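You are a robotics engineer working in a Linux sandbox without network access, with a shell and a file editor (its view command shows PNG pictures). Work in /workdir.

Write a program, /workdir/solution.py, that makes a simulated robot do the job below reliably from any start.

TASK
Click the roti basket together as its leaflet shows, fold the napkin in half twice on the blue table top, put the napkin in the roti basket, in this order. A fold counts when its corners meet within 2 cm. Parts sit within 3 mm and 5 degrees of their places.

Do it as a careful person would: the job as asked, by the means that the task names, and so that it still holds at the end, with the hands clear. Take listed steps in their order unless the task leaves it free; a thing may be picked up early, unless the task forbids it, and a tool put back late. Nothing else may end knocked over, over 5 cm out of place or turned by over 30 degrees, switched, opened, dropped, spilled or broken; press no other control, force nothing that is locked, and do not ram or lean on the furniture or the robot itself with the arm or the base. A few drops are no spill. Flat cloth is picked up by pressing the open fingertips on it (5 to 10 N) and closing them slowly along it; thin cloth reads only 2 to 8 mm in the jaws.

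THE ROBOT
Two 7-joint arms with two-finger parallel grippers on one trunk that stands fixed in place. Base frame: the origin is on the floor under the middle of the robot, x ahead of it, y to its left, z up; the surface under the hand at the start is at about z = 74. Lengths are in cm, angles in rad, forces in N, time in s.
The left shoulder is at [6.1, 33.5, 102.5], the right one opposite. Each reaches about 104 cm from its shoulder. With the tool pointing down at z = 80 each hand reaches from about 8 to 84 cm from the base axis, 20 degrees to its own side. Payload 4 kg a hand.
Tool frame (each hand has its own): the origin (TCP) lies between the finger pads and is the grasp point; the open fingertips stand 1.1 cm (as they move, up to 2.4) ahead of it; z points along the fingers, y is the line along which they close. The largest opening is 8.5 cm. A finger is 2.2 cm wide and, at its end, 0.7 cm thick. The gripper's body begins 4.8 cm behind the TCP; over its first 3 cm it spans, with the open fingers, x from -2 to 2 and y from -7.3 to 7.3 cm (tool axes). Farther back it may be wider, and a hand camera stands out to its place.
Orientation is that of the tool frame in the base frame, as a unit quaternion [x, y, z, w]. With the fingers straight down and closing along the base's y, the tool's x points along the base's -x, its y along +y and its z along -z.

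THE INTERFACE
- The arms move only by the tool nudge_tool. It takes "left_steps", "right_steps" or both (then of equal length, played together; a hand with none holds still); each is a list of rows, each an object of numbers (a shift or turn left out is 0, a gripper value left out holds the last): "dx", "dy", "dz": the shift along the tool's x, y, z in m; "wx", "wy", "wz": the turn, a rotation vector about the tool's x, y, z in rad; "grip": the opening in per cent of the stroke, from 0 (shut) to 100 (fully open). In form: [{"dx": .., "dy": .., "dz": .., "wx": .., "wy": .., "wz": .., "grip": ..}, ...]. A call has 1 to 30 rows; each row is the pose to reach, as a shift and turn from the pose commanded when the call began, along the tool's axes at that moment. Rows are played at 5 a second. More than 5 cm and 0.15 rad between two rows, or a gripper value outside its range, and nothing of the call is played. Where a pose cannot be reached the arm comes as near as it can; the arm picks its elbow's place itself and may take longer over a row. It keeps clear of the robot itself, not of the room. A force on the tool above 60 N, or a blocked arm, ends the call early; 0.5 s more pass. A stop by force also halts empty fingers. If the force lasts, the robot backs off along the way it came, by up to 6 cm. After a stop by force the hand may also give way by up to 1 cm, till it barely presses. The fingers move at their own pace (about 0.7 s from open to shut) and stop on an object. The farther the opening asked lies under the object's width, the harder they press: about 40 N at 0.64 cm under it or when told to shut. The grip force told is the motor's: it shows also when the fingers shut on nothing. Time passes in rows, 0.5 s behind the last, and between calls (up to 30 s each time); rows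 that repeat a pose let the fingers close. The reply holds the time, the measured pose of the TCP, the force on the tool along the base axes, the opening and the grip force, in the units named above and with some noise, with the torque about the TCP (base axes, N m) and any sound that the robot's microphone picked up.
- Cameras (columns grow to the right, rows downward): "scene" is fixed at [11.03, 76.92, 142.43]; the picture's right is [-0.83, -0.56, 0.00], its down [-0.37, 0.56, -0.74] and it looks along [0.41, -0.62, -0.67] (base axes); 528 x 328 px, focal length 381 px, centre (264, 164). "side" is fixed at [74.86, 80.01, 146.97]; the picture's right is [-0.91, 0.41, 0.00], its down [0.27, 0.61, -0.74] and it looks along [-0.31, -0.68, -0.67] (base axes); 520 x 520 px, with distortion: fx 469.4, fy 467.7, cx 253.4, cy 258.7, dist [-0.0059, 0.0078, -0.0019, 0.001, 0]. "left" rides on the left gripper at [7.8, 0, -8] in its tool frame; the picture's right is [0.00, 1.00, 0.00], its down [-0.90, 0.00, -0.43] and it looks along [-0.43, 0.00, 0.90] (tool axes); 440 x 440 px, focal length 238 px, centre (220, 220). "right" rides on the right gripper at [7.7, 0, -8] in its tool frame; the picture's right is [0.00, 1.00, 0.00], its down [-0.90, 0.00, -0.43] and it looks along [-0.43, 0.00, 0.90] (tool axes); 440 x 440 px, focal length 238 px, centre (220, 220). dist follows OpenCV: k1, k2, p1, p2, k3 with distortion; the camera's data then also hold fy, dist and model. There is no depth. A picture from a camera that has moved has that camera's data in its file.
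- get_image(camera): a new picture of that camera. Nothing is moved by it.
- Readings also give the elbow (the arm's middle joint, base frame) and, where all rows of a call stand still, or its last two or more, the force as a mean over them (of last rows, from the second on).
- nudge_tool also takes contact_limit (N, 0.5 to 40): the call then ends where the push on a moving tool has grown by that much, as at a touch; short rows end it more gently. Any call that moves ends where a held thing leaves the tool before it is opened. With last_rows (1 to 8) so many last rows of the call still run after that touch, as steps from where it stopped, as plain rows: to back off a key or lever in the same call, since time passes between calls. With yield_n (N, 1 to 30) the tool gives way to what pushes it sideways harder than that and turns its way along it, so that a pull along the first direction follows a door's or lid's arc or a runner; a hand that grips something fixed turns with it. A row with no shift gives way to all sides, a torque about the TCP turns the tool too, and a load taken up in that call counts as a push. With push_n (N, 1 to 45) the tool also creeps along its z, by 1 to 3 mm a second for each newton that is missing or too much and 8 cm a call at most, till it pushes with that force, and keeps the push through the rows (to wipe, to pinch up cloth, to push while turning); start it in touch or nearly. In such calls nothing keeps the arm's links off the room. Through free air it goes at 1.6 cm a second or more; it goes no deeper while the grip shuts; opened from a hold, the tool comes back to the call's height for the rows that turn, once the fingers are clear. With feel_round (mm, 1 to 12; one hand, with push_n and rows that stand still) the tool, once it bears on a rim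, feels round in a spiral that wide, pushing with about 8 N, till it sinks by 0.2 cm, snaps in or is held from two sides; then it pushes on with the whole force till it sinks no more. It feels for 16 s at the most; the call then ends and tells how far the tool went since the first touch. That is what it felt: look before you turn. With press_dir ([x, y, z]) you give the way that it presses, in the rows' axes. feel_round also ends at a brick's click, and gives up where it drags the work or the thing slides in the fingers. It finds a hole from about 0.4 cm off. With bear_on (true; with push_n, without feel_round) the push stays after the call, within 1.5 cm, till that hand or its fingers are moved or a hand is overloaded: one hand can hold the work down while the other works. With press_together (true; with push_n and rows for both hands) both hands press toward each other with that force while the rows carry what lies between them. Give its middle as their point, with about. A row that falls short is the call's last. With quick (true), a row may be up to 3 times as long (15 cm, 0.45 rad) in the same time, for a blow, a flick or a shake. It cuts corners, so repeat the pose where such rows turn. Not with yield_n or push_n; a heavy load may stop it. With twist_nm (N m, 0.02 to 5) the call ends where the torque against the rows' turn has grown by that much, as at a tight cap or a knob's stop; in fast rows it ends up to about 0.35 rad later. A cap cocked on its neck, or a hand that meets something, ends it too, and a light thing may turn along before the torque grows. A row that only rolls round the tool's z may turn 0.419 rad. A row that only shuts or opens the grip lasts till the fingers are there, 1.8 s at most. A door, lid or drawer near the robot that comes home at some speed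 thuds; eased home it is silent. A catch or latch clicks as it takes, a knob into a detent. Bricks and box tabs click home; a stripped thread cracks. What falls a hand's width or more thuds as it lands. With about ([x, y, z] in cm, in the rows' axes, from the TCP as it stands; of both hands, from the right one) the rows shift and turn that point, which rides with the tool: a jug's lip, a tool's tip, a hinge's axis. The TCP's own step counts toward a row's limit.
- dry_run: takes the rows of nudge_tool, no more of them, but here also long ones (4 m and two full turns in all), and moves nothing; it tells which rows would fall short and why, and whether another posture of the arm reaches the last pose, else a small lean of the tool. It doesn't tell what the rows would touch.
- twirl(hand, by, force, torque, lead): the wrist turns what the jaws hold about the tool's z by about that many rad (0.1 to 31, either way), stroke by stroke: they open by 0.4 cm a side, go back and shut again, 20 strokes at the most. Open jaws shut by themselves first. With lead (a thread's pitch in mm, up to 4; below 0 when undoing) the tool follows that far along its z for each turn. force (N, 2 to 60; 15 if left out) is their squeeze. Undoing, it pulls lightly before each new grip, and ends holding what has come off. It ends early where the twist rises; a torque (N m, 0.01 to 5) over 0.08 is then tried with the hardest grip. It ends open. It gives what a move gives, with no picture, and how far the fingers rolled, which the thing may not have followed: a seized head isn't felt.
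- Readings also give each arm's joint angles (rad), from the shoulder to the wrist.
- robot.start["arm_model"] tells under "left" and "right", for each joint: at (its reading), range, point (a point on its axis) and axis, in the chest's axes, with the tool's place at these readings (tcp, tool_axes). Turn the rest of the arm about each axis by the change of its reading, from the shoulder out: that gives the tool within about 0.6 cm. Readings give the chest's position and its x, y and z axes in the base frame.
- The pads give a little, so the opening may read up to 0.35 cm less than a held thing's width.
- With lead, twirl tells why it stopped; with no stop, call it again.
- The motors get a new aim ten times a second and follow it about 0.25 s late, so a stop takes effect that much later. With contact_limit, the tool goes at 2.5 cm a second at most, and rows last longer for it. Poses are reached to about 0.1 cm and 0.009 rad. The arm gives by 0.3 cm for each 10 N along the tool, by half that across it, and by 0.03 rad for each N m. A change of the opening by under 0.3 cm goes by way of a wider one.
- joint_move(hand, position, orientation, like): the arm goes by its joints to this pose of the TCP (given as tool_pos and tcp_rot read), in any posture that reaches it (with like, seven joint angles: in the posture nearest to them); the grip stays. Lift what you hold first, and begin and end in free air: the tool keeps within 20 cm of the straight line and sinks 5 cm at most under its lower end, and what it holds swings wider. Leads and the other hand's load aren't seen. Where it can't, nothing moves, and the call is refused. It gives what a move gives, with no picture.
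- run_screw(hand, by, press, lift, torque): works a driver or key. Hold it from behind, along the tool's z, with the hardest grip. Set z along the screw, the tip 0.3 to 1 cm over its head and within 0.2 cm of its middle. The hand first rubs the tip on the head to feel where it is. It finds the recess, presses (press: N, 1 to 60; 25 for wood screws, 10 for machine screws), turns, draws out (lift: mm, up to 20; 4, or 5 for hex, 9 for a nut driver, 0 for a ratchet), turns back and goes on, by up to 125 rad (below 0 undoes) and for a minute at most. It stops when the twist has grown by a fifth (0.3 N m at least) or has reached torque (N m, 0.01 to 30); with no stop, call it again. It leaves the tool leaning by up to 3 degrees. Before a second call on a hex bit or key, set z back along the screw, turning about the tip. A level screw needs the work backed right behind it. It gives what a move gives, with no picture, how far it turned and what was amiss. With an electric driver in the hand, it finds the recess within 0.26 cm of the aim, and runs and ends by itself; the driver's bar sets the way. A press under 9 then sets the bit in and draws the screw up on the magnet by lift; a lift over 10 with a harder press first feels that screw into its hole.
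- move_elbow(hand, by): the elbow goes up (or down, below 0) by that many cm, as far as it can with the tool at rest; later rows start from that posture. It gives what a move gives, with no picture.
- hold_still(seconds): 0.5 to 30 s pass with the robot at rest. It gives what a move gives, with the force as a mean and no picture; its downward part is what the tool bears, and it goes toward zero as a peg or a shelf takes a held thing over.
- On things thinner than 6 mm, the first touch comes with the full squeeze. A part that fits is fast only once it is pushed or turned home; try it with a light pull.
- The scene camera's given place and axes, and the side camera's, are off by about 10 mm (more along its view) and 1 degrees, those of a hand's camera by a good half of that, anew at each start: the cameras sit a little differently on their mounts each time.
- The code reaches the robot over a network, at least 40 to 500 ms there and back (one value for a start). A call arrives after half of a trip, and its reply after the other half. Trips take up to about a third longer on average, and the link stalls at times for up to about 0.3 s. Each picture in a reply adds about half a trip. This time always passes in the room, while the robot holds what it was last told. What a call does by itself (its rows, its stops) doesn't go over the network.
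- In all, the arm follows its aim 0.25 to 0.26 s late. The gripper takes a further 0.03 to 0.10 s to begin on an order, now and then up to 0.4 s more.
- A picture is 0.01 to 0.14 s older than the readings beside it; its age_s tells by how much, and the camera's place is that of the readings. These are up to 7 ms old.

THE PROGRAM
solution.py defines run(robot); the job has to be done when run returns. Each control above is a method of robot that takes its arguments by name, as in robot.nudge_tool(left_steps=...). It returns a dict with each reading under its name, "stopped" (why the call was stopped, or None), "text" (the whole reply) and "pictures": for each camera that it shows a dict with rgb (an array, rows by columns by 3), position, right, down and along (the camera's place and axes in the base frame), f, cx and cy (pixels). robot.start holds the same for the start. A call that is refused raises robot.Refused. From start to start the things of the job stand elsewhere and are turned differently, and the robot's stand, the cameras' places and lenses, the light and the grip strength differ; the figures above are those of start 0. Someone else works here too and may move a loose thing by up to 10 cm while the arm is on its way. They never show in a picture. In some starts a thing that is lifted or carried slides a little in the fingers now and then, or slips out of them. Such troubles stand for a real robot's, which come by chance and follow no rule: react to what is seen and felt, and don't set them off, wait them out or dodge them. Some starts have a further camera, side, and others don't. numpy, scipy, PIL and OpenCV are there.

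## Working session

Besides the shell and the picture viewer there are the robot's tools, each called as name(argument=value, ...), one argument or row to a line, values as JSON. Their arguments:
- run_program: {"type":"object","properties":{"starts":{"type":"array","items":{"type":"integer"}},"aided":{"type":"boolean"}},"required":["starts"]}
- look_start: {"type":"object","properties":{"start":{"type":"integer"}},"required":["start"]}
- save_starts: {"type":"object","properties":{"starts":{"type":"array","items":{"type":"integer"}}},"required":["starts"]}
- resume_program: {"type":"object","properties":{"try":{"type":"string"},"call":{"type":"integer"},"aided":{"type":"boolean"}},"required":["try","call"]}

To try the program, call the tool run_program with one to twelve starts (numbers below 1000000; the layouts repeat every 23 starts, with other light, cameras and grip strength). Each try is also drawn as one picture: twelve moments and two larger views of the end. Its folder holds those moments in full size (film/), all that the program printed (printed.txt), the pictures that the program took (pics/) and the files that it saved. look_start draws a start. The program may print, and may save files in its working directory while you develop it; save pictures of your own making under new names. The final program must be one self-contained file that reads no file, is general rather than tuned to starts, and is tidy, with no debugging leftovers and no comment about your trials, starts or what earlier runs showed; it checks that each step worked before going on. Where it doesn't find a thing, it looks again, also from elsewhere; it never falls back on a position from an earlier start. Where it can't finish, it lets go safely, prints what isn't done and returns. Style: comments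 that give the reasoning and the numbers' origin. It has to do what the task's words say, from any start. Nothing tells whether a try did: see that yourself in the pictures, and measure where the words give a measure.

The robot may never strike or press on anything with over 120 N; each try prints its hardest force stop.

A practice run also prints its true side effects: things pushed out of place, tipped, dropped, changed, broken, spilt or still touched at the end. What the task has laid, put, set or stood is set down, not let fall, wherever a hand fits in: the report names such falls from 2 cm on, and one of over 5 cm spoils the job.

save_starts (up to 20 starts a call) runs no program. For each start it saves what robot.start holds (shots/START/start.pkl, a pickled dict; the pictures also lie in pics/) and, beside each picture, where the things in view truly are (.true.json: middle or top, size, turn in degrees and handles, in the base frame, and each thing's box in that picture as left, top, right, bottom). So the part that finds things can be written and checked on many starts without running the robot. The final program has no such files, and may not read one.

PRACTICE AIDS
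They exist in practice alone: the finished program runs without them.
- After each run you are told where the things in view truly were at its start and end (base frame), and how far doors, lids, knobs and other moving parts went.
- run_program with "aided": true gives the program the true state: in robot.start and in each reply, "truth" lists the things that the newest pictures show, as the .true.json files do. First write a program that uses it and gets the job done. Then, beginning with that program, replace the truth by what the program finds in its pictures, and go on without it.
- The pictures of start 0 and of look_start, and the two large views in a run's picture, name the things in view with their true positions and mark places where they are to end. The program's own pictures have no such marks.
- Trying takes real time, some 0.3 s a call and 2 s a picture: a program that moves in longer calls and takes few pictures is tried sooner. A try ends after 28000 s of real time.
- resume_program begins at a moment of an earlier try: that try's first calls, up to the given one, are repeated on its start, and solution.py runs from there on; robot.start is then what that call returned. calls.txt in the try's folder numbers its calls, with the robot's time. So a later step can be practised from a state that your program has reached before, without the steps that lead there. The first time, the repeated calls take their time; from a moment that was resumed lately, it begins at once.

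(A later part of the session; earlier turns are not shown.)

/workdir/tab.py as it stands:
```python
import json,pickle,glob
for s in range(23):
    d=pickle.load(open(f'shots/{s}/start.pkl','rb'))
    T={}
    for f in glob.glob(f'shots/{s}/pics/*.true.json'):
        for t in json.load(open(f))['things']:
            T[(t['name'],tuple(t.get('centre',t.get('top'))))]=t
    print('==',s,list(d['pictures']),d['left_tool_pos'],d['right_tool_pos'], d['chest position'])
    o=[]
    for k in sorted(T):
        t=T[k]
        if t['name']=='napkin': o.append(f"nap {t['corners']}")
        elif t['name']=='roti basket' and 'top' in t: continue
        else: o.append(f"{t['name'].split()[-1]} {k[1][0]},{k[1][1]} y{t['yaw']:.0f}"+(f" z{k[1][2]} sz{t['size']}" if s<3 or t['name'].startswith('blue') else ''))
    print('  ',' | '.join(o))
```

View /workdir/runs/014_start69/film.png

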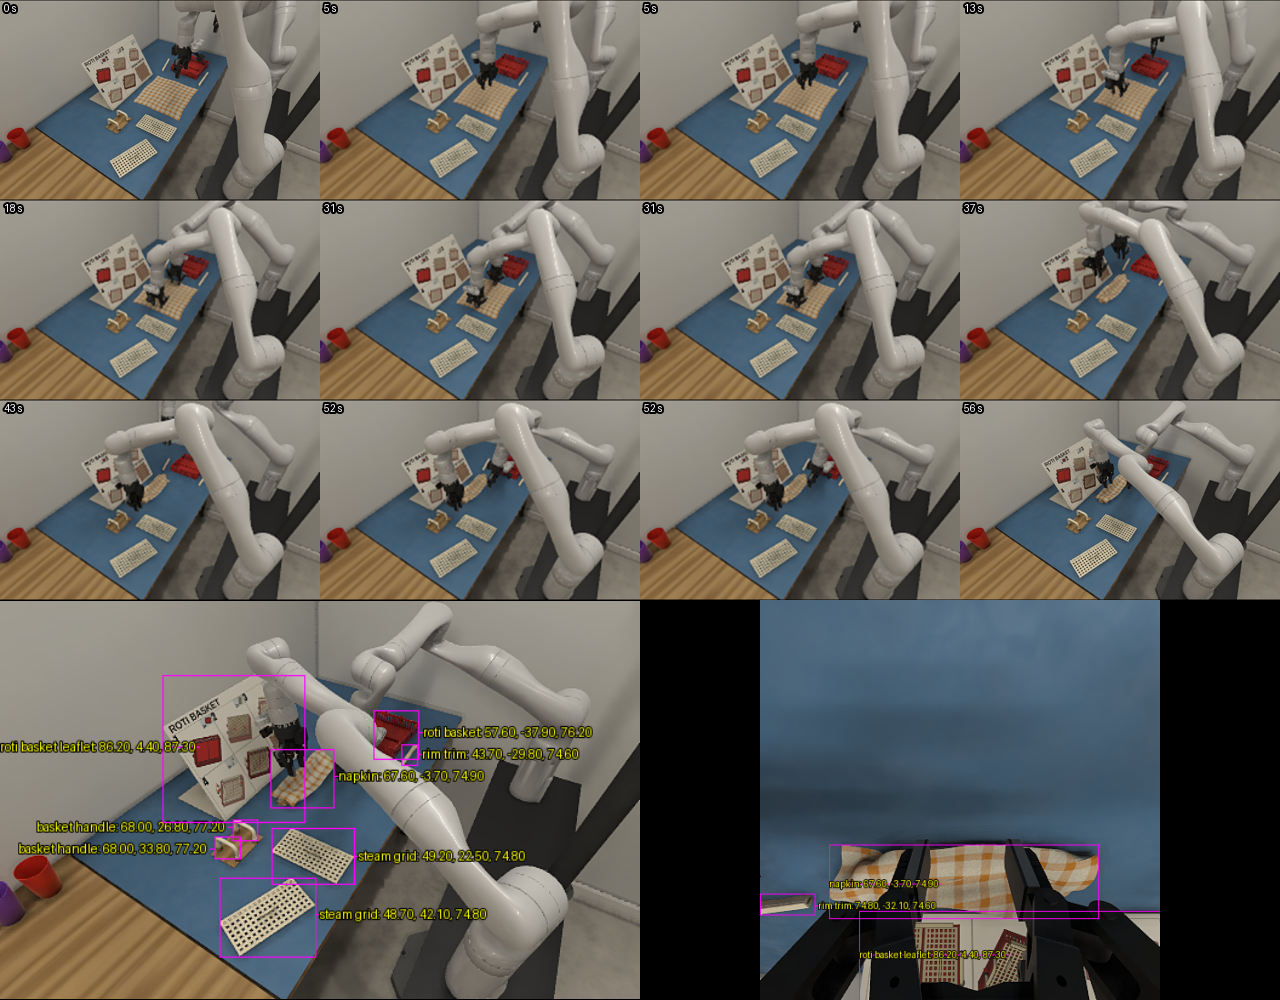

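```bash
cd /workdir; cut -c1-250 runs/014_start69/log.txt; python - <<'EOF'
import pickle
for r in ('014_start0','014_start92'):
    d=pickle.load(open(f'runs/{r}/up2.pkl','rb')); print(d['last']['text'])
for n in ('up1','f1'):
    d=pickle.load(open(f'runs/014_start69/{n}.pkl','rb')); print(d['last']['text'])
EOF
```

```text
variant 3 4.0 0 4.5 7 1.3
None [[41.2, 12.2, 74.1], [42.6, -18.0, 74.1], [73.0, -17.3, 74.2], [71.6, 13.0, 74.1]] 74.2 1.0 {}
dry False left hand would fall short: row 4 (row 4: joint 7 at its end (1 is at the shoulder); short by 3.3 cm and 0.279 rad; another posture of the arm reaches the last pose)
dry False right hand would fall short: row 4 (row 4: joint 6, 7 at its end (1 is at the shoulder); short by 8.4 cm and 0.401 rad; another posture of the arm reaches the last pose)
pressed 21.2 [56.61, 9.55, 76.35] [0.688, 0.726, 0.0, 0.004] F [-1.7, 0.3, 8.1] T [0.01, 0.17, 0.02] op 4.04 0.9 j7 -1.536  []
pressed 21.2 [57.71, -14.71, 76.34] [0.724, -0.69, 0.0, -0.001] F [-1.1, -0.1, 7.1] T [-0.07, 0.14, -0.01] op 4.01 0.8 j7 -2.407  []
pinched 31.0 [56.74, 9.52, 76.52] [0.688, 0.726, 0.002, 0.003] F [0.0, 0.2, 6.9] T [0.03, -0.04, -0.03] op 0.2 7.6 j7 -1.543  []
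pinched 31.0 [57.73, -14.64, 76.53] [0.725, -0.689, 0.004, -0.001] F [-0.9, 0.6, 7.8] T [-0.05, 0.03, -0.01] op 0.23 31.8 j7 -2.412  []
None [[43.1, 12.3, 74.1], [44.7, -18.0, 74.1], [71.3, -17.3, 74.2], [69.6, 13.0, 74.1]] 75.5 0.91 {}
up1 [[68.4, 13.1, 76.8], [68.5, -17.1, 76.1], [69.5, -17.4, 76.0], [70.3, 12.2, 77.4]] 91.9 0.09 {}
{'left': 0.2, 'right': 0.23}
f1 [[68.4, 11.7, 74.1], [68.3, -18.1, 74.1], [70.2, -18.2, 74.1], [69.3, 10.9, 74.2]] 77.9 0.34 {}
ERR1 [ 1.2  1.9 29.8 29.1]
[ 0.20789252  0.00282367 -0.9781476 ] [-0.20789252 -0.00282367 -0.9781476 ]
dry False right hand would fall short: row 2, 3, 4 (row 2: joint 1, 7 at its end (1 is at the shoulder); short by 1.7 cm and 0.105 rad; another posture of the arm reaches the last pose)
over 51.7 [54.5, -3.83, 84.62] [-0.008, 0.995, 0.003, 0.101] F [-0.6, -0.2, 1.1] T [0.0, -0.01, -0.02] op 4.5 0.1 j7 1.649  []
over 54.4 [66.12, 4.57, 85.35] [0.995, 0.007, -0.104, -0.001] F [0.5, 0.3, -0.3] T [-0.01, -0.01, 0.03] op 4.55 0.0 j7 -0.429  ['left hand out of reach, approached as far as the arm can: row 6 (row 6: joint 4 at its end (1 is at the shoulder); short 
t: 76.2
left_tool_pos: [58.87, 9.63, 88.05]
left_tcp_rot: [0.994, 0.028, -0.107, 0.001]
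left_wrist_force: [-1.7, -0.2, -0.1]
left_wrist_torque: [0.0, 0.04, -0.01]
left_opening: 0.34
left_grasp_force: 12.5
left_joint angles: [0.429, 0.93, 0.152, 0.944, -0.199, 1.478, -0.344]
left_elbow: [37.07, 19.33, 127.39]
right_tool_pos: [48.06, 8.11, 87.57]
right_tcp_rot: [-0.03, 0.994, 0.005, 0.105]
right_wrist_force: [2.0, 0.6, 0.1]
right_wrist_torque: [0.01, 0.02, 0.0]
right_opening: 0.16
right_grasp_force: 39.6
right_joint angles: [1.457, 1.454, 1.939, 1.45, -1.515, 1.738, -3.058]
right_elbow: [12.37, 8.21, 106.58]
right hand out of reach, approached as far as the arm can: row 11 (row 11: joint 7 at its end (1 is at the shoulder); short by 1.0 cm and 0.0 rad)
left joints allow a turn about the tool's z of: [3.84, -0.349]
right joints allow a turn about the tool's z of: [0.0, -6.109]
chest position: [0.0, 0.0, 102.49]
chest axes: [[1.0, 0.0001, 0.0], [-0.0001, 1.0, 0.0], [0.0, 0.0, 1.0]]
t: 61.7
left_tool_pos: [58.37, 9.62, 87.94]
left_tcp_rot: [0.993, 0.031, -0.112, 0.001]
left_wrist_force: [-6.6, -0.4, 0.0]
left_wrist_torque: [-0.03, 0.17, 0.02]
left_opening: 0.26
left_grasp_force: 44.9
left_joint angles: [0.426, 0.927, 0.141, 0.956, -0.194, 1.477, -0.353]
left_elbow: [36.87, 19.43, 127.45]
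right_tool_pos: [47.88, 8.4, 87.48]
right_tcp_rot: [-0.035, 0.994, 0.0, 0.108]
right_wrist_force: [6.9, 0.3, 0.1]
right_wrist_torque: [0.02, -0.17, -0.01]
right_opening: 0.21
right_grasp_force: 45.3
right_joint angles: [1.45, 1.499, 2.004, 1.443, -1.562, 1.792, -3.06]
right_elbow: [12.32, 8.52, 105.04]
right hand out of reach, approached as far as the arm can: row 11 (row 11: joint 7 at its end (1 is at the shoulder); short by 0.8 cm and 0.017 rad)
left joints allow a turn about the tool's z of: [3.84, -0.349]
right joints allow a turn about the tool's z of: [0.0, -6.109]
chest position: [0.01, 0.01, 102.48]
chest axes: [[1.0, 0.0, 0.0], [0.0, 1.0, 0.0], [0.0, 0.0, 1.0]]
t: 34.9
left_tool_pos: [68.57, 9.45, 92.95]
left_tcp_rot: [0.691, 0.722, -0.001, -0.002]
left_wrist_force: [0.2, -1.1, -0.7]
left_wrist_torque: [-0.09, 0.05, 0.02]
left_opening: 0.2
left_grasp_force: 7.5
left_joint angles: [0.546, 1.049, 0.74, 0.616, -0.623, 1.613, -1.761]
left_elbow: [37.82, 14.63, 123.51]
right_tool_pos: [68.97, -14.91, 92.16]
right_tcp_rot: [0.721, -0.693, -0.002, 0.001]
right_wrist_force: [-0.8, 0.6, -0.4]
right_wrist_torque: [0.03, 0.0, 0.0]
right_opening: 0.23
right_grasp_force: 31.9
right_joint angles: [3.065, -1.227, 1.691, 0.761, 1.243, 1.74, -2.22]
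right_elbow: [45.52, -34.96, 117.16]
right hand out of reach, approached as far as the arm can: row 15 (row 15: joint 1 at its end (1 is at the shoulder); short by 1.1 cm and 0.0 rad)
left joints allow a turn about the tool's z of: [5.061, -1.396]
right joints allow a turn about the tool's z of: [0.698, -5.236]
chest position: [0.01, 0.01, 102.48]
chest axes: [[1.0, 0.0, 0.0], [0.0, 1.0, 0.0], [0.0, 0.0, 1.0]]
t: 40.1
left_tool_pos: [65.04, 9.74, 104.21]
left_tcp_rot: [0.692, 0.722, 0.0, 0.0]
left_wrist_force: [0.7, -0.3, -0.7]
left_wrist_torque: [0.02, 0.0, 0.01]
left_opening: 2.12
left_grasp_force: 0.1
left_joint angles: [0.543, 0.915, 0.737, 0.513, -0.581, 1.817, -1.808]
left_elbow: [35.07, 16.15, 127.93]
right_tool_pos: [65.05, -15.18, 102.72]
right_tcp_rot: [0.724, -0.69, -0.002, -0.003]
right_wrist_force: [-0.1, 0.6, -0.2]
right_wrist_torque: [0.04, -0.04, -0.04]
right_opening: 2.1
right_grasp_force: 0.1
right_joint angles: [3.06, -1.082, 1.602, 0.74, 1.203, 1.899, -2.238]
right_elbow: [42.93, -34.88, 122.86]
left joints allow a turn about the tool's z of: [5.061, -1.222]
right joints allow a turn about the tool's z of: [0.698, -5.236]
chest position: [0.01, 0.01, 102.48]
chest axes: [[1.0, 0.0, 0.0], [0.0, 1.0, 0.0], [0.0, 0.0, 1.0]]
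```

```bash
cd /workdir; python - <<'EOF'
import pickle,numpy as np
np.set_printoptions(precision=3,suppress=True,linewidth=200)
s=pickle.load(open('shots/0/start.pkl','rb'))
print([k for k in s])
for h in('left','right'):
    m=s['arm_model'][h]
    print(h,type(m), m if not isinstance(m,dict) else '')
    if isinstance(m,dict):
        for k,v in m.items():
            if isinstance(v,list) and isinstance(v[0],dict):
                for j in v: print('  ',j)
            else: print(k,v)
print({k:v for k,v in s['arm_model'].items() if k not in('left','right')})
for i in range(23):
    s=pickle.load(open(f'shots/{i}/start.pkl','rb'))
    print(i,np.array(s['left_joint angles']),np.array(s['right_joint angles']),s['left_tool_pos'],s['right_tool_pos'])
EOF
```

```text
['stopped', 'text', 't', 'left_tool_pos', 'left_tcp_rot', 'left_wrist_force', 'left_wrist_torque', 'left_opening', 'left_grasp_force', 'left_joint angles', 'left_elbow', 'right_tool_pos', 'right_tcp_rot', 'right_wrist_force', 'right_wrist_torque', 'right_opening', 'right_grasp_force', 'right_joint angles', 'right_elbow', 'chest position', 'chest axes', 'pictures', 'arm_model']
left <class 'dict'> 
at [0.23963, 0.62291, -0.49724, 1.08612, 0.28292, 1.49557, 2.4644]
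range [[-3.05433, 3.05433], [-2.19911, 2.19911], [-3.05433, 3.05433], [0.03491, 2.53073], [-3.05433, 3.05433], [-2.04204, 2.04204], [-3.05433, 3.05433]]
point [[6.0, 33.0, -12.84], [6.13, 33.52, 0.0], [18.2, 31.23, 17.09], [29.75, 27.83, 34.35], [45.58, 14.32, 32.96], [53.81, 7.7, 32.16], [53.79, 7.68, 15.42]]
axis [[0.0, 0.0, -1.0], [0.2374, 0.9714, 0.0], [0.5667, -0.1385, 0.8122], [0.585, 0.7617, -0.2783], [0.7774, -0.6245, -0.0752], [0.6263, 0.7796, 0.0], [0.0, 0.0, -1.0]]
slides [False, False, False, False, False, False, False]
tcp [53.79, 7.68, 1.21]
tool_axes [[-1.0, -0.0004, 0.0], [-0.0004, 1.0, 0.0], [0.0, 0.0, -1.0]]
right <class 'dict'> 
at [-0.63251, 0.68487, -1.12364, 1.46957, 0.62064, 1.37462, 2.62044]
range [[-3.05433, 3.05433], [-2.19911, 2.19911], [-3.05433, 3.05433], [0.03491, 2.53073], [-3.05433, 3.05433], [-2.04204, 2.04204], [-3.05433, 3.05433]]
point [[6.0, -33.0, -12.84], [5.68, -33.43, 0.0], [16.04, -41.82, 16.29], [26.57, -49.2, 32.95], [44.11, -38.53, 29.28], [53.11, -33.33, 27.22], [53.12, -33.31, 10.48]]
axis [[0.0, 0.0, 1.0], [0.5912, 0.8065, 0.0], [-0.5102, 0.374, -0.7745], [-0.3076, 0.7617, 0.5703], [-0.8507, -0.4887, 0.1939], [-0.4982, 0.8671, -0.0002], [-0.0011, -0.0003, 1.0]]
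slides [False, False, False, False, False, False, False]
tcp [53.14, -33.31, -3.73]
tool_axes [[-1.0, -0.0003, -0.0011], [-0.0003, 1.0, 0.0004], [0.0011, 0.0003, -1.0]]
{}
0 [ 0.239  0.623 -0.497  1.086  0.283  1.496  2.464] [-0.632  0.684 -1.124  1.47   0.621  1.375  2.62 ] [53.79, 7.67, 103.68] [53.16, -33.28, 98.73]
1 [ 0.632  0.457 -0.319  1.463  0.147  1.244  2.173] [ 0.147  0.218  0.745  1.517 -0.148  1.464 -2.538] [37.58, -2.3, 99.38] [41.65, -49.5, 109.11]
2 [ 0.244  0.365 -0.41   1.395  0.145  1.412  2.489] [-0.831  0.602 -1.52   1.546  0.602  1.56   2.456] [44.72, 10.65, 106.06] [44.91, -30.63, 106.63]
3 [-0.079  0.304 -0.688  1.494  0.194  1.414  2.524] [-0.384  0.574 -1.087  1.431  0.506  1.436  2.44 ] [43.05, 16.14, 107.01] [49.89, -21.57, 103.32]
4 [ 0.536  0.696 -0.126  0.731  0.082  1.717  2.52 ] [ 0.211  0.41   0.908  1.381 -0.321  1.501 -2.464] [54.34, 1.06, 108.45] [47.9, -49.34, 107.54]
5 [-0.204  0.476 -0.716  1.489  0.318  1.295  2.599] [-0.429  0.548 -1.023  1.564  0.48   1.302  2.485] [50.0, 21.33, 100.75] [48.93, -23.67, 99.66]
6 [-0.014  0.295 -0.611  1.461  0.169  1.438  2.541] [-0.222  0.564 -0.864  1.456  0.433  1.319  2.47 ] [43.21, 15.67, 107.84] [50.86, -19.14, 99.83]
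7 [ 0.225  0.377 -0.449  1.398  0.162  1.401  2.468] [-0.543  0.689 -1.077  1.407  0.606  1.398  2.606] [44.79, 10.31, 105.59] [54.54, -30.98, 99.33]
8 [ 0.394  0.628 -0.288  0.902  0.168  1.63   2.522] [ 0.499  0.36   0.995  1.489 -0.302  1.456 -2.641] [54.08, 5.32, 107.66] [47.58, -40.81, 106.95]
9 [-0.037  0.466  0.787  1.375 -0.326  1.433 -2.327] [-0.71   0.548 -1.382  1.461  0.538  1.567  2.498] [47.03, 56.67, 104.41] [46.35, -28.39, 108.01]
10 [ 0.41   0.501 -0.349  1.393  0.171  1.279  2.374] [ 0.894  0.354  1.47   1.587 -0.353  1.52  -2.555] [45.81, 4.16, 99.6] [42.92, -38.67, 108.99]
11 [ 0.616  0.733 -0.005  0.717  0.003  1.691  2.522] [ 0.295  0.497  1.044  1.342 -0.426  1.534 -2.433] [54.3, -1.47, 106.58] [50.28, -47.77, 106.9]
12 [ 0.215  0.641 -0.515  1.189  0.304  1.386  2.443] [ 0.665  0.459  1.124  1.616 -0.424  1.335 -2.62 ] [53.73, 7.98, 99.82] [48.51, -36.52, 101.43]
13 [ 0.703  0.332 -0.086  1.515  0.03   1.295  2.347] [ 0.604  0.492  1.14   1.422 -0.445  1.503 -2.623] [37.54, 2.54, 102.81] [50.93, -37.1, 106.0]
14 [ 0.637  0.307 -0.136  1.573  0.044  1.265  2.361] [-0.89   0.597 -1.562  1.553  0.597  1.58   2.477] [37.37, 4.39, 102.2] [44.05, -31.82, 107.35]
15 [ 0.45   0.34  -0.44   1.449  0.145  1.386  2.248] [ 0.019  0.609  0.661  1.302 -0.368  1.351 -2.508] [37.49, 3.04, 105.59] [55.52, -50.8, 98.82]
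16 [ 0.454  0.374 -0.452  1.513  0.166  1.292  2.218] [ 0.466  0.497  1.087  1.386 -0.436  1.513 -2.55 ] [37.55, 2.4, 102.28] [51.2, -41.52, 106.23]
17 [ 0.463  0.686 -0.274  0.785  0.175  1.686  2.484] [ 0.796  0.489  1.477  1.756 -0.497  1.363 -2.361] [54.3, 2.04, 107.9] [43.24, -40.43, 101.65]
18 [ 0.536  0.696 -0.126  0.747  0.082  1.702  2.519] [ 0.187  0.396  0.869  1.433 -0.302  1.45  -2.461] [54.35, 1.03, 108.04] [47.2, -49.8, 106.19]
19 [ 0.394  0.482 -0.335  1.422  0.161  1.264  2.4  ] [ 0.508  0.435  0.935  1.55  -0.356  1.337 -2.676] [45.68, 5.34, 99.52] [49.9, -38.0, 102.01]
20 [ 0.12   0.513 -0.794  1.309  0.36   1.464  2.255] [ 0.663  0.524  1.065  1.578 -0.468  1.319 -2.677] [45.52, 6.68, 105.31] [50.99, -33.45, 99.66]
21 [ 0.583  0.763 -0.15   0.635  0.105  1.749  2.468] [-0.042  0.536  0.653  1.4   -0.326  1.314 -2.431] [54.31, -2.29, 107.65] [51.25, -53.88, 99.32]
22 [ 0.311  0.623 -0.421  0.965  0.241  1.595  2.491] [ 0.499  0.403  0.941  1.518 -0.328  1.388 -2.677] [53.94, 6.58, 106.79] [49.2, -38.86, 104.16]
```

```bash
cd /workdir; python tab.py | cut -c1-330; python - <<'EOF'
import pickle
d=pickle.load(open('runs/014_start0/up2.pkl','rb')); print({k:v for k,v in d['last'].items() if k!='text'})
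EOF
```

```text
== 0 ['scene', 'right', 'left', 'side'] [53.79, 7.67, 103.68] [53.16, -33.28, 98.73] [0.0, 0.0, 102.49]
   handle 68.0,26.8 y-90 z77.2 sz[1.4, 7.8, 5.5] | handle 68.0,33.8 y-90 z77.2 sz[1.4, 7.8, 5.5] | top 70.0,-6.7 y-90 z74.0 sz[121.5, 68.0] | nap [[41.2, 12.2, 74.1], [42.6, -18.0, 74.1], [73.0, -17.3, 74.2], [71.6, 13.0, 74.1]] | trim 43.7,-29.8 y-89 z74.6 sz[17.0, 1.2, 1.3] | trim 74.8,-32.1 y-77 z74.6 sz[17.0, 1.2, 1.3] | bas
== 1 ['scene', 'right', 'left', 'side'] [37.58, -2.3, 99.38] [41.65, -49.5, 109.11] [-0.0, 0.01, 102.47]
   handle 68.0,16.8 y-90 z77.2 sz[1.4, 7.8, 5.5] | handle 68.0,23.8 y-90 z77.2 sz[1.4, 7.8, 5.5] | top 70.0,-16.7 y-90 z74.0 sz[121.5, 68.0] | nap [[47.5, 1.4, 74.1], [49.2, -28.7, 74.1], [78.6, -27.5, 75.8], [77.8, 2.4, 74.2]] | trim 38.9,-45.9 y-111 z74.6 sz[17.0, 1.2, 1.3] | trim 77.6,-49.4 y145 z74.6 sz[17.0, 1.2, 1.3] | bas
== 2 ['scene', 'right', 'left', 'side'] [44.72, 10.65, 106.06] [44.91, -30.63, 106.63] [-0.0, 0.0, 102.46]
   handle 68.0,26.8 y-90 z77.2 sz[1.4, 7.8, 5.5] | handle 68.0,33.8 y-90 z77.2 sz[1.4, 7.8, 5.5] | top 70.0,-6.7 y-90 z74.0 sz[121.5, 68.0] | nap [[39.9, 16.9, 74.9], [41.4, -13.2, 74.1], [71.7, -12.3, 74.2], [70.2, 17.9, 74.1]] | trim 40.6,-25.5 y-97 z74.6 sz[17.0, 1.2, 1.3] | trim 85.8,-35.1 y-177 z74.6 sz[17.0, 1.2, 1.3] | ba
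== 3 ['scene', 'right', 'left', 'side'] [43.05, 16.14, 107.01] [49.89, -21.57, 103.32] [0.0, 0.01, 102.47]
   handle 73.0,36.8 y-90 | handle 73.0,43.8 y-90 | top 75.0,3.3 y-90 z74.0 sz[121.5, 68.0] | nap [[46.2, 22.2, 74.1], [47.6, -8.0, 74.1], [78.0, -7.3, 74.2], [76.6, 23.0, 74.1]] | trim 45.1,-14.4 y-97 | trim 82.1,-18.1 y-76 | basket 63.3,-31.2 y-106 | grid 50.6,54.0 y153 | grid 55.1,31.2 y95
== 4 ['scene', 'right', 'left', 'side'] [54.34, 1.06, 108.45] [47.9, -49.34, 107.54] [0.01, -0.0, 102.47]
   handle 63.0,21.8 y-90 | handle 63.0,28.7 y-90 | top 65.0,-11.7 y-90 z74.0 sz[121.5, 68.0] | nap [[36.3, 7.2, 74.1], [37.6, -23.1, 74.1], [68.0, -22.3, 74.2], [66.6, 7.9, 74.1]] | trim 36.3,-37.0 y87 | trim 66.6,-32.6 y-75 | basket 50.1,-39.2 y-90 | leaflet 86.1,-7.0 y-94 | grid 45.3,33.1 y93 | grid 46.2,17.3 y-70
== 5 ['scene', 'right', 'left', 'side'] [50.0, 21.33, 100.75] [48.93, -23.67, 99.66] [0.02, -0.0, 102.48]
   handle 63.0,36.8 y-90 | handle 63.0,43.8 y-90 | top 65.0,3.3 y-90 z74.0 sz[121.5, 68.0] | nap [[36.2, 22.2, 74.1], [37.6, -8.0, 74.1], [68.0, -7.3, 74.2], [66.6, 23.0, 74.1]] | trim 33.7,-25.5 y-94 | trim 73.1,-18.4 y63 | basket 50.5,-26.1 y-97 | leaflet 83.1,13.9 y-92 | grid 44.1,32.6 y-93 | grid 46.0,51.4 y115
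== 6 ['scene', 'right', 'left', 'side'] [43.21, 15.67, 107.84] [50.86, -19.14, 99.83] [0.01, 0.01, 102.47]
   handle 73.0,36.8 y-90 | handle 73.0,43.7 y-90 | top 75.0,3.3 y-90 z74.0 sz[121.5, 68.0] | nap [[50.6, 20.5, 74.1], [51.7, -9.7, 74.1], [82.0, -9.3, 74.2], [81.0, 20.9, 74.1]] | trim 47.2,-29.8 y-109 | trim 78.6,-22.8 y103 | basket 63.1,-21.2 y-89 | grid 52.8,29.9 y-79 | grid 57.0,48.5 y-105
== 7 ['scene', 'right', 'left', 'side'] [44.79, 10.31, 105.59] [54.54, -30.98, 99.33] [-0.0, 0.01, 102.5]
   handle 68.0,26.8 y-90 | handle 68.0,33.8 y-90 | top 70.0,-6.7 y-90 z74.0 sz[121.5, 68.0] | nap [[38.1, -19.5, 74.1], [68.4, -21.2, 74.2], [69.5, 9.0, 74.1], [39.2, 10.7, 74.1]] | trim 39.8,-30.0 y-91 | trim 87.3,-27.1 y-20 | basket 56.0,-37.8 y-85 | grid 48.1,22.2 y-60 | grid 48.1,43.8 y41
== 8 ['scene', 'right', 'left', 'side'] [54.08, 5.32, 107.66] [47.58, -40.81, 106.95] [0.0, -0.01, 102.5]
   handle 68.0,26.8 y-90 | handle 68.0,33.7 y-90 | top 70.0,-6.7 y-90 z74.0 sz[121.5, 68.0] | nap [[39.5, 8.2, 74.1], [41.7, -22.0, 74.1], [72.0, -20.4, 74.2], [69.8, 9.8, 74.1]] | trim 39.8,-34.9 y95 | trim 81.1,-35.7 y75 | basket 55.3,-37.9 y-90 | leaflet 87.4,-4.2 y-87 | grid 46.5,36.4 y-9 | grid 51.8,19.1 y-90
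== 9 ['scene', 'right', 'left', 'side'] [47.03, 56.67, 104.41] [46.35, -28.39, 108.01] [-0.02, -0.0, 102.49]
   handle 73.0,21.8 y-90 | handle 73.0,28.8 y-90 | top 75.0,-11.7 y-90 z74.0 sz[121.5, 68.0] | nap [[46.3, 7.2, 74.1], [47.6, -23.0, 74.1], [78.0, -22.3, 74.2], [76.6, 8.0, 74.1]] | trim 45.9,-37.3 y-79 | trim 81.3,-12.4 y81 | basket 65.6,-40.2 y-69 | grid 55.5,14.2 y-90 | grid 56.9,32.6 y-33
== 10 ['scene', 'right', 'left', 'side'] [45.81, 4.16, 99.6] [42.92, -38.67, 108.99] [0.0, -0.0, 102.47]
   handle 58.0,26.8 y-90 | handle 58.0,33.8 y-90 | top 60.0,-6.7 y-90 z74.0 sz[121.5, 68.0] | nap [[31.2, 12.2, 74.1], [32.6, -18.0, 74.1], [63.0, -17.3, 74.2], [61.6, 13.0, 74.1]] | trim 29.6,-37.1 y109 | trim 64.4,-38.9 y78 | basket 48.5,-32.1 y89 | leaflet 76.1,-2.8 y-90 | grid 37.8,23.8 y72 | grid 41.8,43.4 y-140
== 11 ['scene', 'right', 'left', 'side'] [54.3, -1.47, 106.58] [50.28, -47.77, 106.9] [-0.0, 0.0, 102.51]
   handle 68.0,16.8 y-90 | handle 68.0,23.8 y-90 | top 70.0,-16.7 y-90 z74.0 sz[121.5, 68.0] | nap [[40.1, 3.9, 74.1], [42.9, -26.2, 74.1], [73.1, -24.0, 74.2], [70.4, 6.2, 74.1]] | trim 40.4,-42.8 y113 | trim 77.5,-39.5 y-149 | basket 56.5,-42.2 y-90 | leaflet 89.7,-9.7 y-95 | grid 47.5,33.9 y103 | grid 50.4,16.7 y-67
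== 12 ['scene', 'right', 'left', 'side'] [53.73, 7.98, 99.82] [48.51, -36.52, 101.43] [-0.01, -0.01, 102.48]
   handle 63.0,21.8 y-90 | handle 63.0,28.8 y-90 | top 65.0,-11.7 y-90 z74.0 sz[121.5, 68.0] | nap [[36.3, 7.2, 74.1], [37.6, -23.0, 74.1], [68.0, -22.3, 74.2], [66.6, 8.0, 74.1]] | trim 32.2,-18.4 y-92 | trim 73.0,-46.6 y46 | basket 46.4,-38.0 y-88 | leaflet 83.7,-14.1 y-101 | grid 44.6,21.8 y-89 | grid 47.0,40.4 y30
== 13 ['scene', 'right', 'left', 'side'] [37.54, 2.54, 102.81] [50.93, -37.1, 106.0] [-0.0, 0.01, 102.48]
   handle 73.0,16.8 y-90 | handle 73.0,23.8 y-90 | top 75.0,-16.7 y-90 z74.0 sz[121.5, 68.0] | nap [[46.3, 2.2, 74.1], [47.6, -28.0, 74.1], [78.0, -27.3, 74.2], [76.6, 3.0, 74.1]] | trim 44.2,-43.7 y-81 | trim 85.9,-35.1 y-85 | basket 61.6,-43.2 y-90 | grid 53.5,12.7 y65 | grid 59.5,35.1 y-88
== 14 ['scene', 'right', 'left', 'side'] [37.37, 4.39, 102.2] [44.05, -31.82, 107.35] [-0.01, 0.0, 102.48]
   handle 68.0,26.8 y-90 | handle 68.0,33.8 y-90 | top 70.0,-6.7 y-90 z74.0 sz[121.5, 68.0] | nap [[41.2, 12.2, 74.1], [42.6, -18.0, 74.1], [73.0, -17.3, 74.2], [71.6, 13.0, 74.1]] | trim 40.0,-38.3 y99 | trim 76.6,-38.0 y167 | basket 54.9,-37.8 y-91 | grid 44.6,41.9 y164 | grid 49.6,18.0 y-91
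== 15 ['scene', 'right', 'left', 'side'] [37.49, 3.04, 105.59] [55.52, -50.8, 98.82] [-0.02, -0.01, 102.49]
   handle 63.0,26.8 y-90 | handle 63.0,33.8 y-90 | top 65.0,-6.7 y-90 z74.0 sz[121.5, 68.0] | nap [[36.4, 14.0, 74.1], [37.8, -16.2, 74.1], [68.2, -15.4, 74.2], [66.8, 14.8, 74.1]] | trim 34.3,-39.1 y-83 | trim 68.8,-33.6 y103 | basket 49.7,-37.9 y80 | grid 42.2,23.5 y-92 | grid 53.6,42.8 y76
== 16 ['scene', 'right', 'left', 'side'] [37.55, 2.4, 102.28] [51.2, -41.52, 106.23] [-0.0, -0.02, 102.47]
   handle 68.0,26.8 y-90 | handle 68.0,33.8 y-90 | top 70.0,-6.7 y-90 z74.0 sz[121.5, 68.0] | nap [[37.5, -15.9, 74.1], [67.6, -19.1, 74.2], [70.2, 11.0, 74.1], [40.0, 14.2, 74.1]] | trim 42.8,-43.3 y87 | trim 85.1,-36.2 y-23 | basket 56.0,-35.2 y-90 | grid 49.5,22.1 y-84 | grid 51.3,41.0 y-135
== 17 ['scene', 'right', 'left', 'side'] [54.3, 2.04, 107.9] [43.24, -40.43, 101.65] [-0.0, 0.02, 102.48]
   handle 73.0,21.8 y-90 | handle 73.0,28.8 y-90 | top 75.0,-11.7 y-90 z74.0 sz[121.5, 68.0] | nap [[46.3, 7.2, 74.1], [47.6, -23.0, 74.1], [78.0, -22.3, 74.2], [76.6, 8.0, 74.1]] | trim 47.6,-39.9 y-76 | trim 85.8,-35.4 y163 | basket 62.8,-40.4 y-89 | grid 52.7,16.9 y87 | grid 52.9,37.1 y21
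== 18 ['scene', 'right', 'left', 'side'] [54.35, 1.03, 108.04] [47.2, -49.8, 106.19] [0.01, 0.01, 102.48]
   handle 58.0,21.8 y-90 | handle 58.0,28.7 y-90 | top 60.0,-11.7 y-90 z74.0 sz[121.5, 68.0] | nap [[31.3, 7.2, 74.1], [32.6, -23.1, 74.1], [63.0, -22.3, 74.2], [61.6, 7.9, 74.1]] | trim 31.9,-39.0 y79 | trim 69.2,-44.2 y-96 | basket 49.6,-45.3 y-8 | leaflet 80.6,-5.7 y-87 | grid 38.7,33.2 y-67 | grid 56.3,13.6 y91
== 19 ['scene', 'right', 'left', 'side'] [45.68, 5.34, 99.52] [49.9, -38.0, 102.01] [-0.02, 0.01, 102.47]
   handle 68.0,21.8 y-90 | handle 68.0,28.7 y-90 | top 70.0,-11.7 y-90 z74.0 sz[121.5, 68.0] | nap [[41.3, 7.2, 74.1], [42.6, -23.1, 74.1], [73.0, -22.3, 74.2], [71.6, 7.9, 74.1]] | trim 42.7,-36.6 y-90 | trim 58.7,-25.5 y-7 | basket 57.4,-40.6 y-91 | leaflet 85.8,-3.3 y-96 | grid 47.0,16.4 y-97 | grid 53.0,35.0 y16
== 20 ['scene', 'right', 'left', 'side'] [45.52, 6.68, 105.31] [50.99, -33.45, 99.66] [0.0, 0.01, 102.48]
   handle 58.0,31.8 y-90 | handle 58.0,38.8 y-90 | top 60.0,-1.7 y-90 z74.0 sz[121.5, 68.0] | nap [[31.2, 17.2, 74.1], [32.6, -13.0, 74.1], [63.0, -12.3, 74.2], [61.6, 18.0, 74.1]] | trim 34.5,-16.3 y13 | trim 71.0,-29.8 y99 | basket 46.3,-36.4 y-83 | leaflet 81.3,2.7 y-86 | grid 37.8,41.6 y-80 | grid 38.9,26.3 y-77
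== 21 ['scene', 'right', 'left', 'side'] [54.31, -2.29, 107.65] [51.25, -53.88, 99.32] [0.01, 0.01, 102.48]
   handle 58.0,21.8 y-90 | handle 58.0,28.7 y-90 | top 60.0,-11.7 y-90 z74.0 sz[121.5, 68.0] | nap [[31.3, 7.2, 74.1], [32.6, -23.1, 74.1], [63.0, -22.3, 74.2], [61.6, 7.9, 74.1]] | trim 47.2,-26.7 y14 | trim 70.2,-35.1 y82 | basket 48.2,-51.9 y-73 | leaflet 77.5,-2.1 y-84 | grid 40.3,17.0 y-109 | grid 42.9,38.0 y-151
== 22 ['scene', 'right', 'left', 'side'] [53.94, 6.58, 106.79] [49.2, -38.86, 104.16] [-0.01, 0.02, 102.48]
   handle 68.0,26.8 y-90 | handle 68.0,33.7 y-90 | top 70.0,-6.7 y-90 z74.0 sz[121.5, 68.0] | nap [[41.3, 12.2, 74.1], [42.6, -18.1, 74.1], [73.0, -17.3, 74.2], [71.6, 12.9, 74.1]] | trim 40.9,-34.6 y-104 | trim 83.6,-35.8 y53 | basket 57.1,-36.4 y-94 | leaflet 91.2,-1.8 y-87 | grid 48.4,40.1 y75 | grid 51.9,24.3 y79
{'stopped': None, 't': 76.2, 'left_tool_pos': [58.87, 9.63, 88.05], 'left_tcp_rot': [0.994, 0.028, -0.107, 0.001], 'left_wrist_force': [-1.7, -0.2, -0.1], 'left_wrist_torque': [0.0, 0.04, -0.01], 'left_opening': 0.34, 'left_grasp_force': 12.5, 'left_joint angles': [0.429, 0.93, 0.152, 0.944, -0.199, 1.478, -0.344], 'left_elbow': [37.07, 19.33, 127.39], 'right_tool_pos': [48.06, 8.11, 87.57], 'right_tcp_rot': [-0.03, 0.994, 0.005, 0.105], 'right_wrist_force': [2.0, 0.6, 0.1], 'right_wrist_torque': [0.01, 0.02, 0.0], 'right_opening': 0.16, 'right_grasp_force': 39.6, 'right_joint angles': [1.457, 1.454, 1.939, 1.45, -1.515, 1.738, -3.058], 'right_elbow': [12.37, 8.21, 106.58], 'right hand out of reach, approached as far as the arm can': 'row 11 (row 11: joint 7 at its end (1 is at the shoulder); short by 1.0 cm and 0.0 rad)', "left joints allow a turn about the tool's z of": [3.84, -0.349], "right joints allow a turn about the tool's z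 of": [0.0, -6.109], 'chest position': [0.0, 0.0, 102.49], 'chest axes': [[1.0, 0.0001, 0.0], [-0.0001, 1.0, 0.0], [0.0, 0.0, 1.0]], 'truth': [{'name': 'roti basket', 'centre': [57.6, -37.9, 76.2], 'size': [23.4, 20.8, 4.5], 'yaw': -93.0, 'tilt': 0, 'foot_top_z': [74.0, 78.5]}, {'name': 'steam grid', 'centre': [49.2, 22.5, 74.8], 'size': [9.5, 19.5, 1.7], 'yaw': 91.0, 'tilt': 0, 'foot_top_z': [74.0, 75.7]}, {'name': 'steam grid', 'centre': [48.7, 42.1, 74.8], 'size': [9.5, 19.5, 1.7], 'yaw': 159.0, 'tilt': 0, 'foot_top_z': [74.0, 75.7]}, {'name': 'basket handle', 'centre': [68.0, 33.8, 77.2], 'size': [1.4, 7.8, 5.5], 'yaw': -90.0, 'tilt': 0, 'foot_top_z': [74.5, 80.0]}, {'name': 'rim trim', 'centre': [43.7, -29.8, 74.6], 'size': [17.0, 1.2, 1.3], 'yaw': -89.0, 'tilt': 0, 'foot_top_z': [74.0, 75.3]}, {'name': 'basket handle', 'centre': [68.0, 26.8, 77.2], 'size': [1.4, 7.8, 5.5], 'yaw': -90.0, 'tilt': 0, 'foot_top_z': [74.5, 80.0]}, {'name': 'rim trim', 'centre': [74.8, -32.1, 74.6], 'size': [17.0, 1.2, 1.3], 'yaw': -77.0, 'tilt': 0, 'foot_top_z': [74.0, 75.3]}, {'name': 'napkin', 'centre': [53.1, 8.6, 79.9], 'corners': [[44.5, 11.8, 74.5], [45.8, 2.0, 74.7], [60.5, 3.8, 74.1], [59.4, 14.2, 74.1]], 'top_z': 86.9, 'own_corners': [[59.4, 14.2, 74.1], [60.3, 3.9, 74.1], [60.5, 3.8, 74.1], [58.6, 14.0, 74.2]], 'lies_open': 0.17}, {'name': 'blue table top', 'top': [70.0, -6.7, 74.0], 'size': [121.5, 68.0], 'yaw': -90.0}, {'name': 'roti basket', 'top': [57.6, -37.9, 75.2], 'size': [19.6, 19.6], 'yaw': -93.0}, {'name': 'roti basket leaflet', 'centre': [86.2, 4.4, 87.3], 'size': [42.0, 19.3, 26.5], 'yaw': -90.0, 'tilt': 0, 'foot_top_z': [74.0, 100.5]}]}
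```

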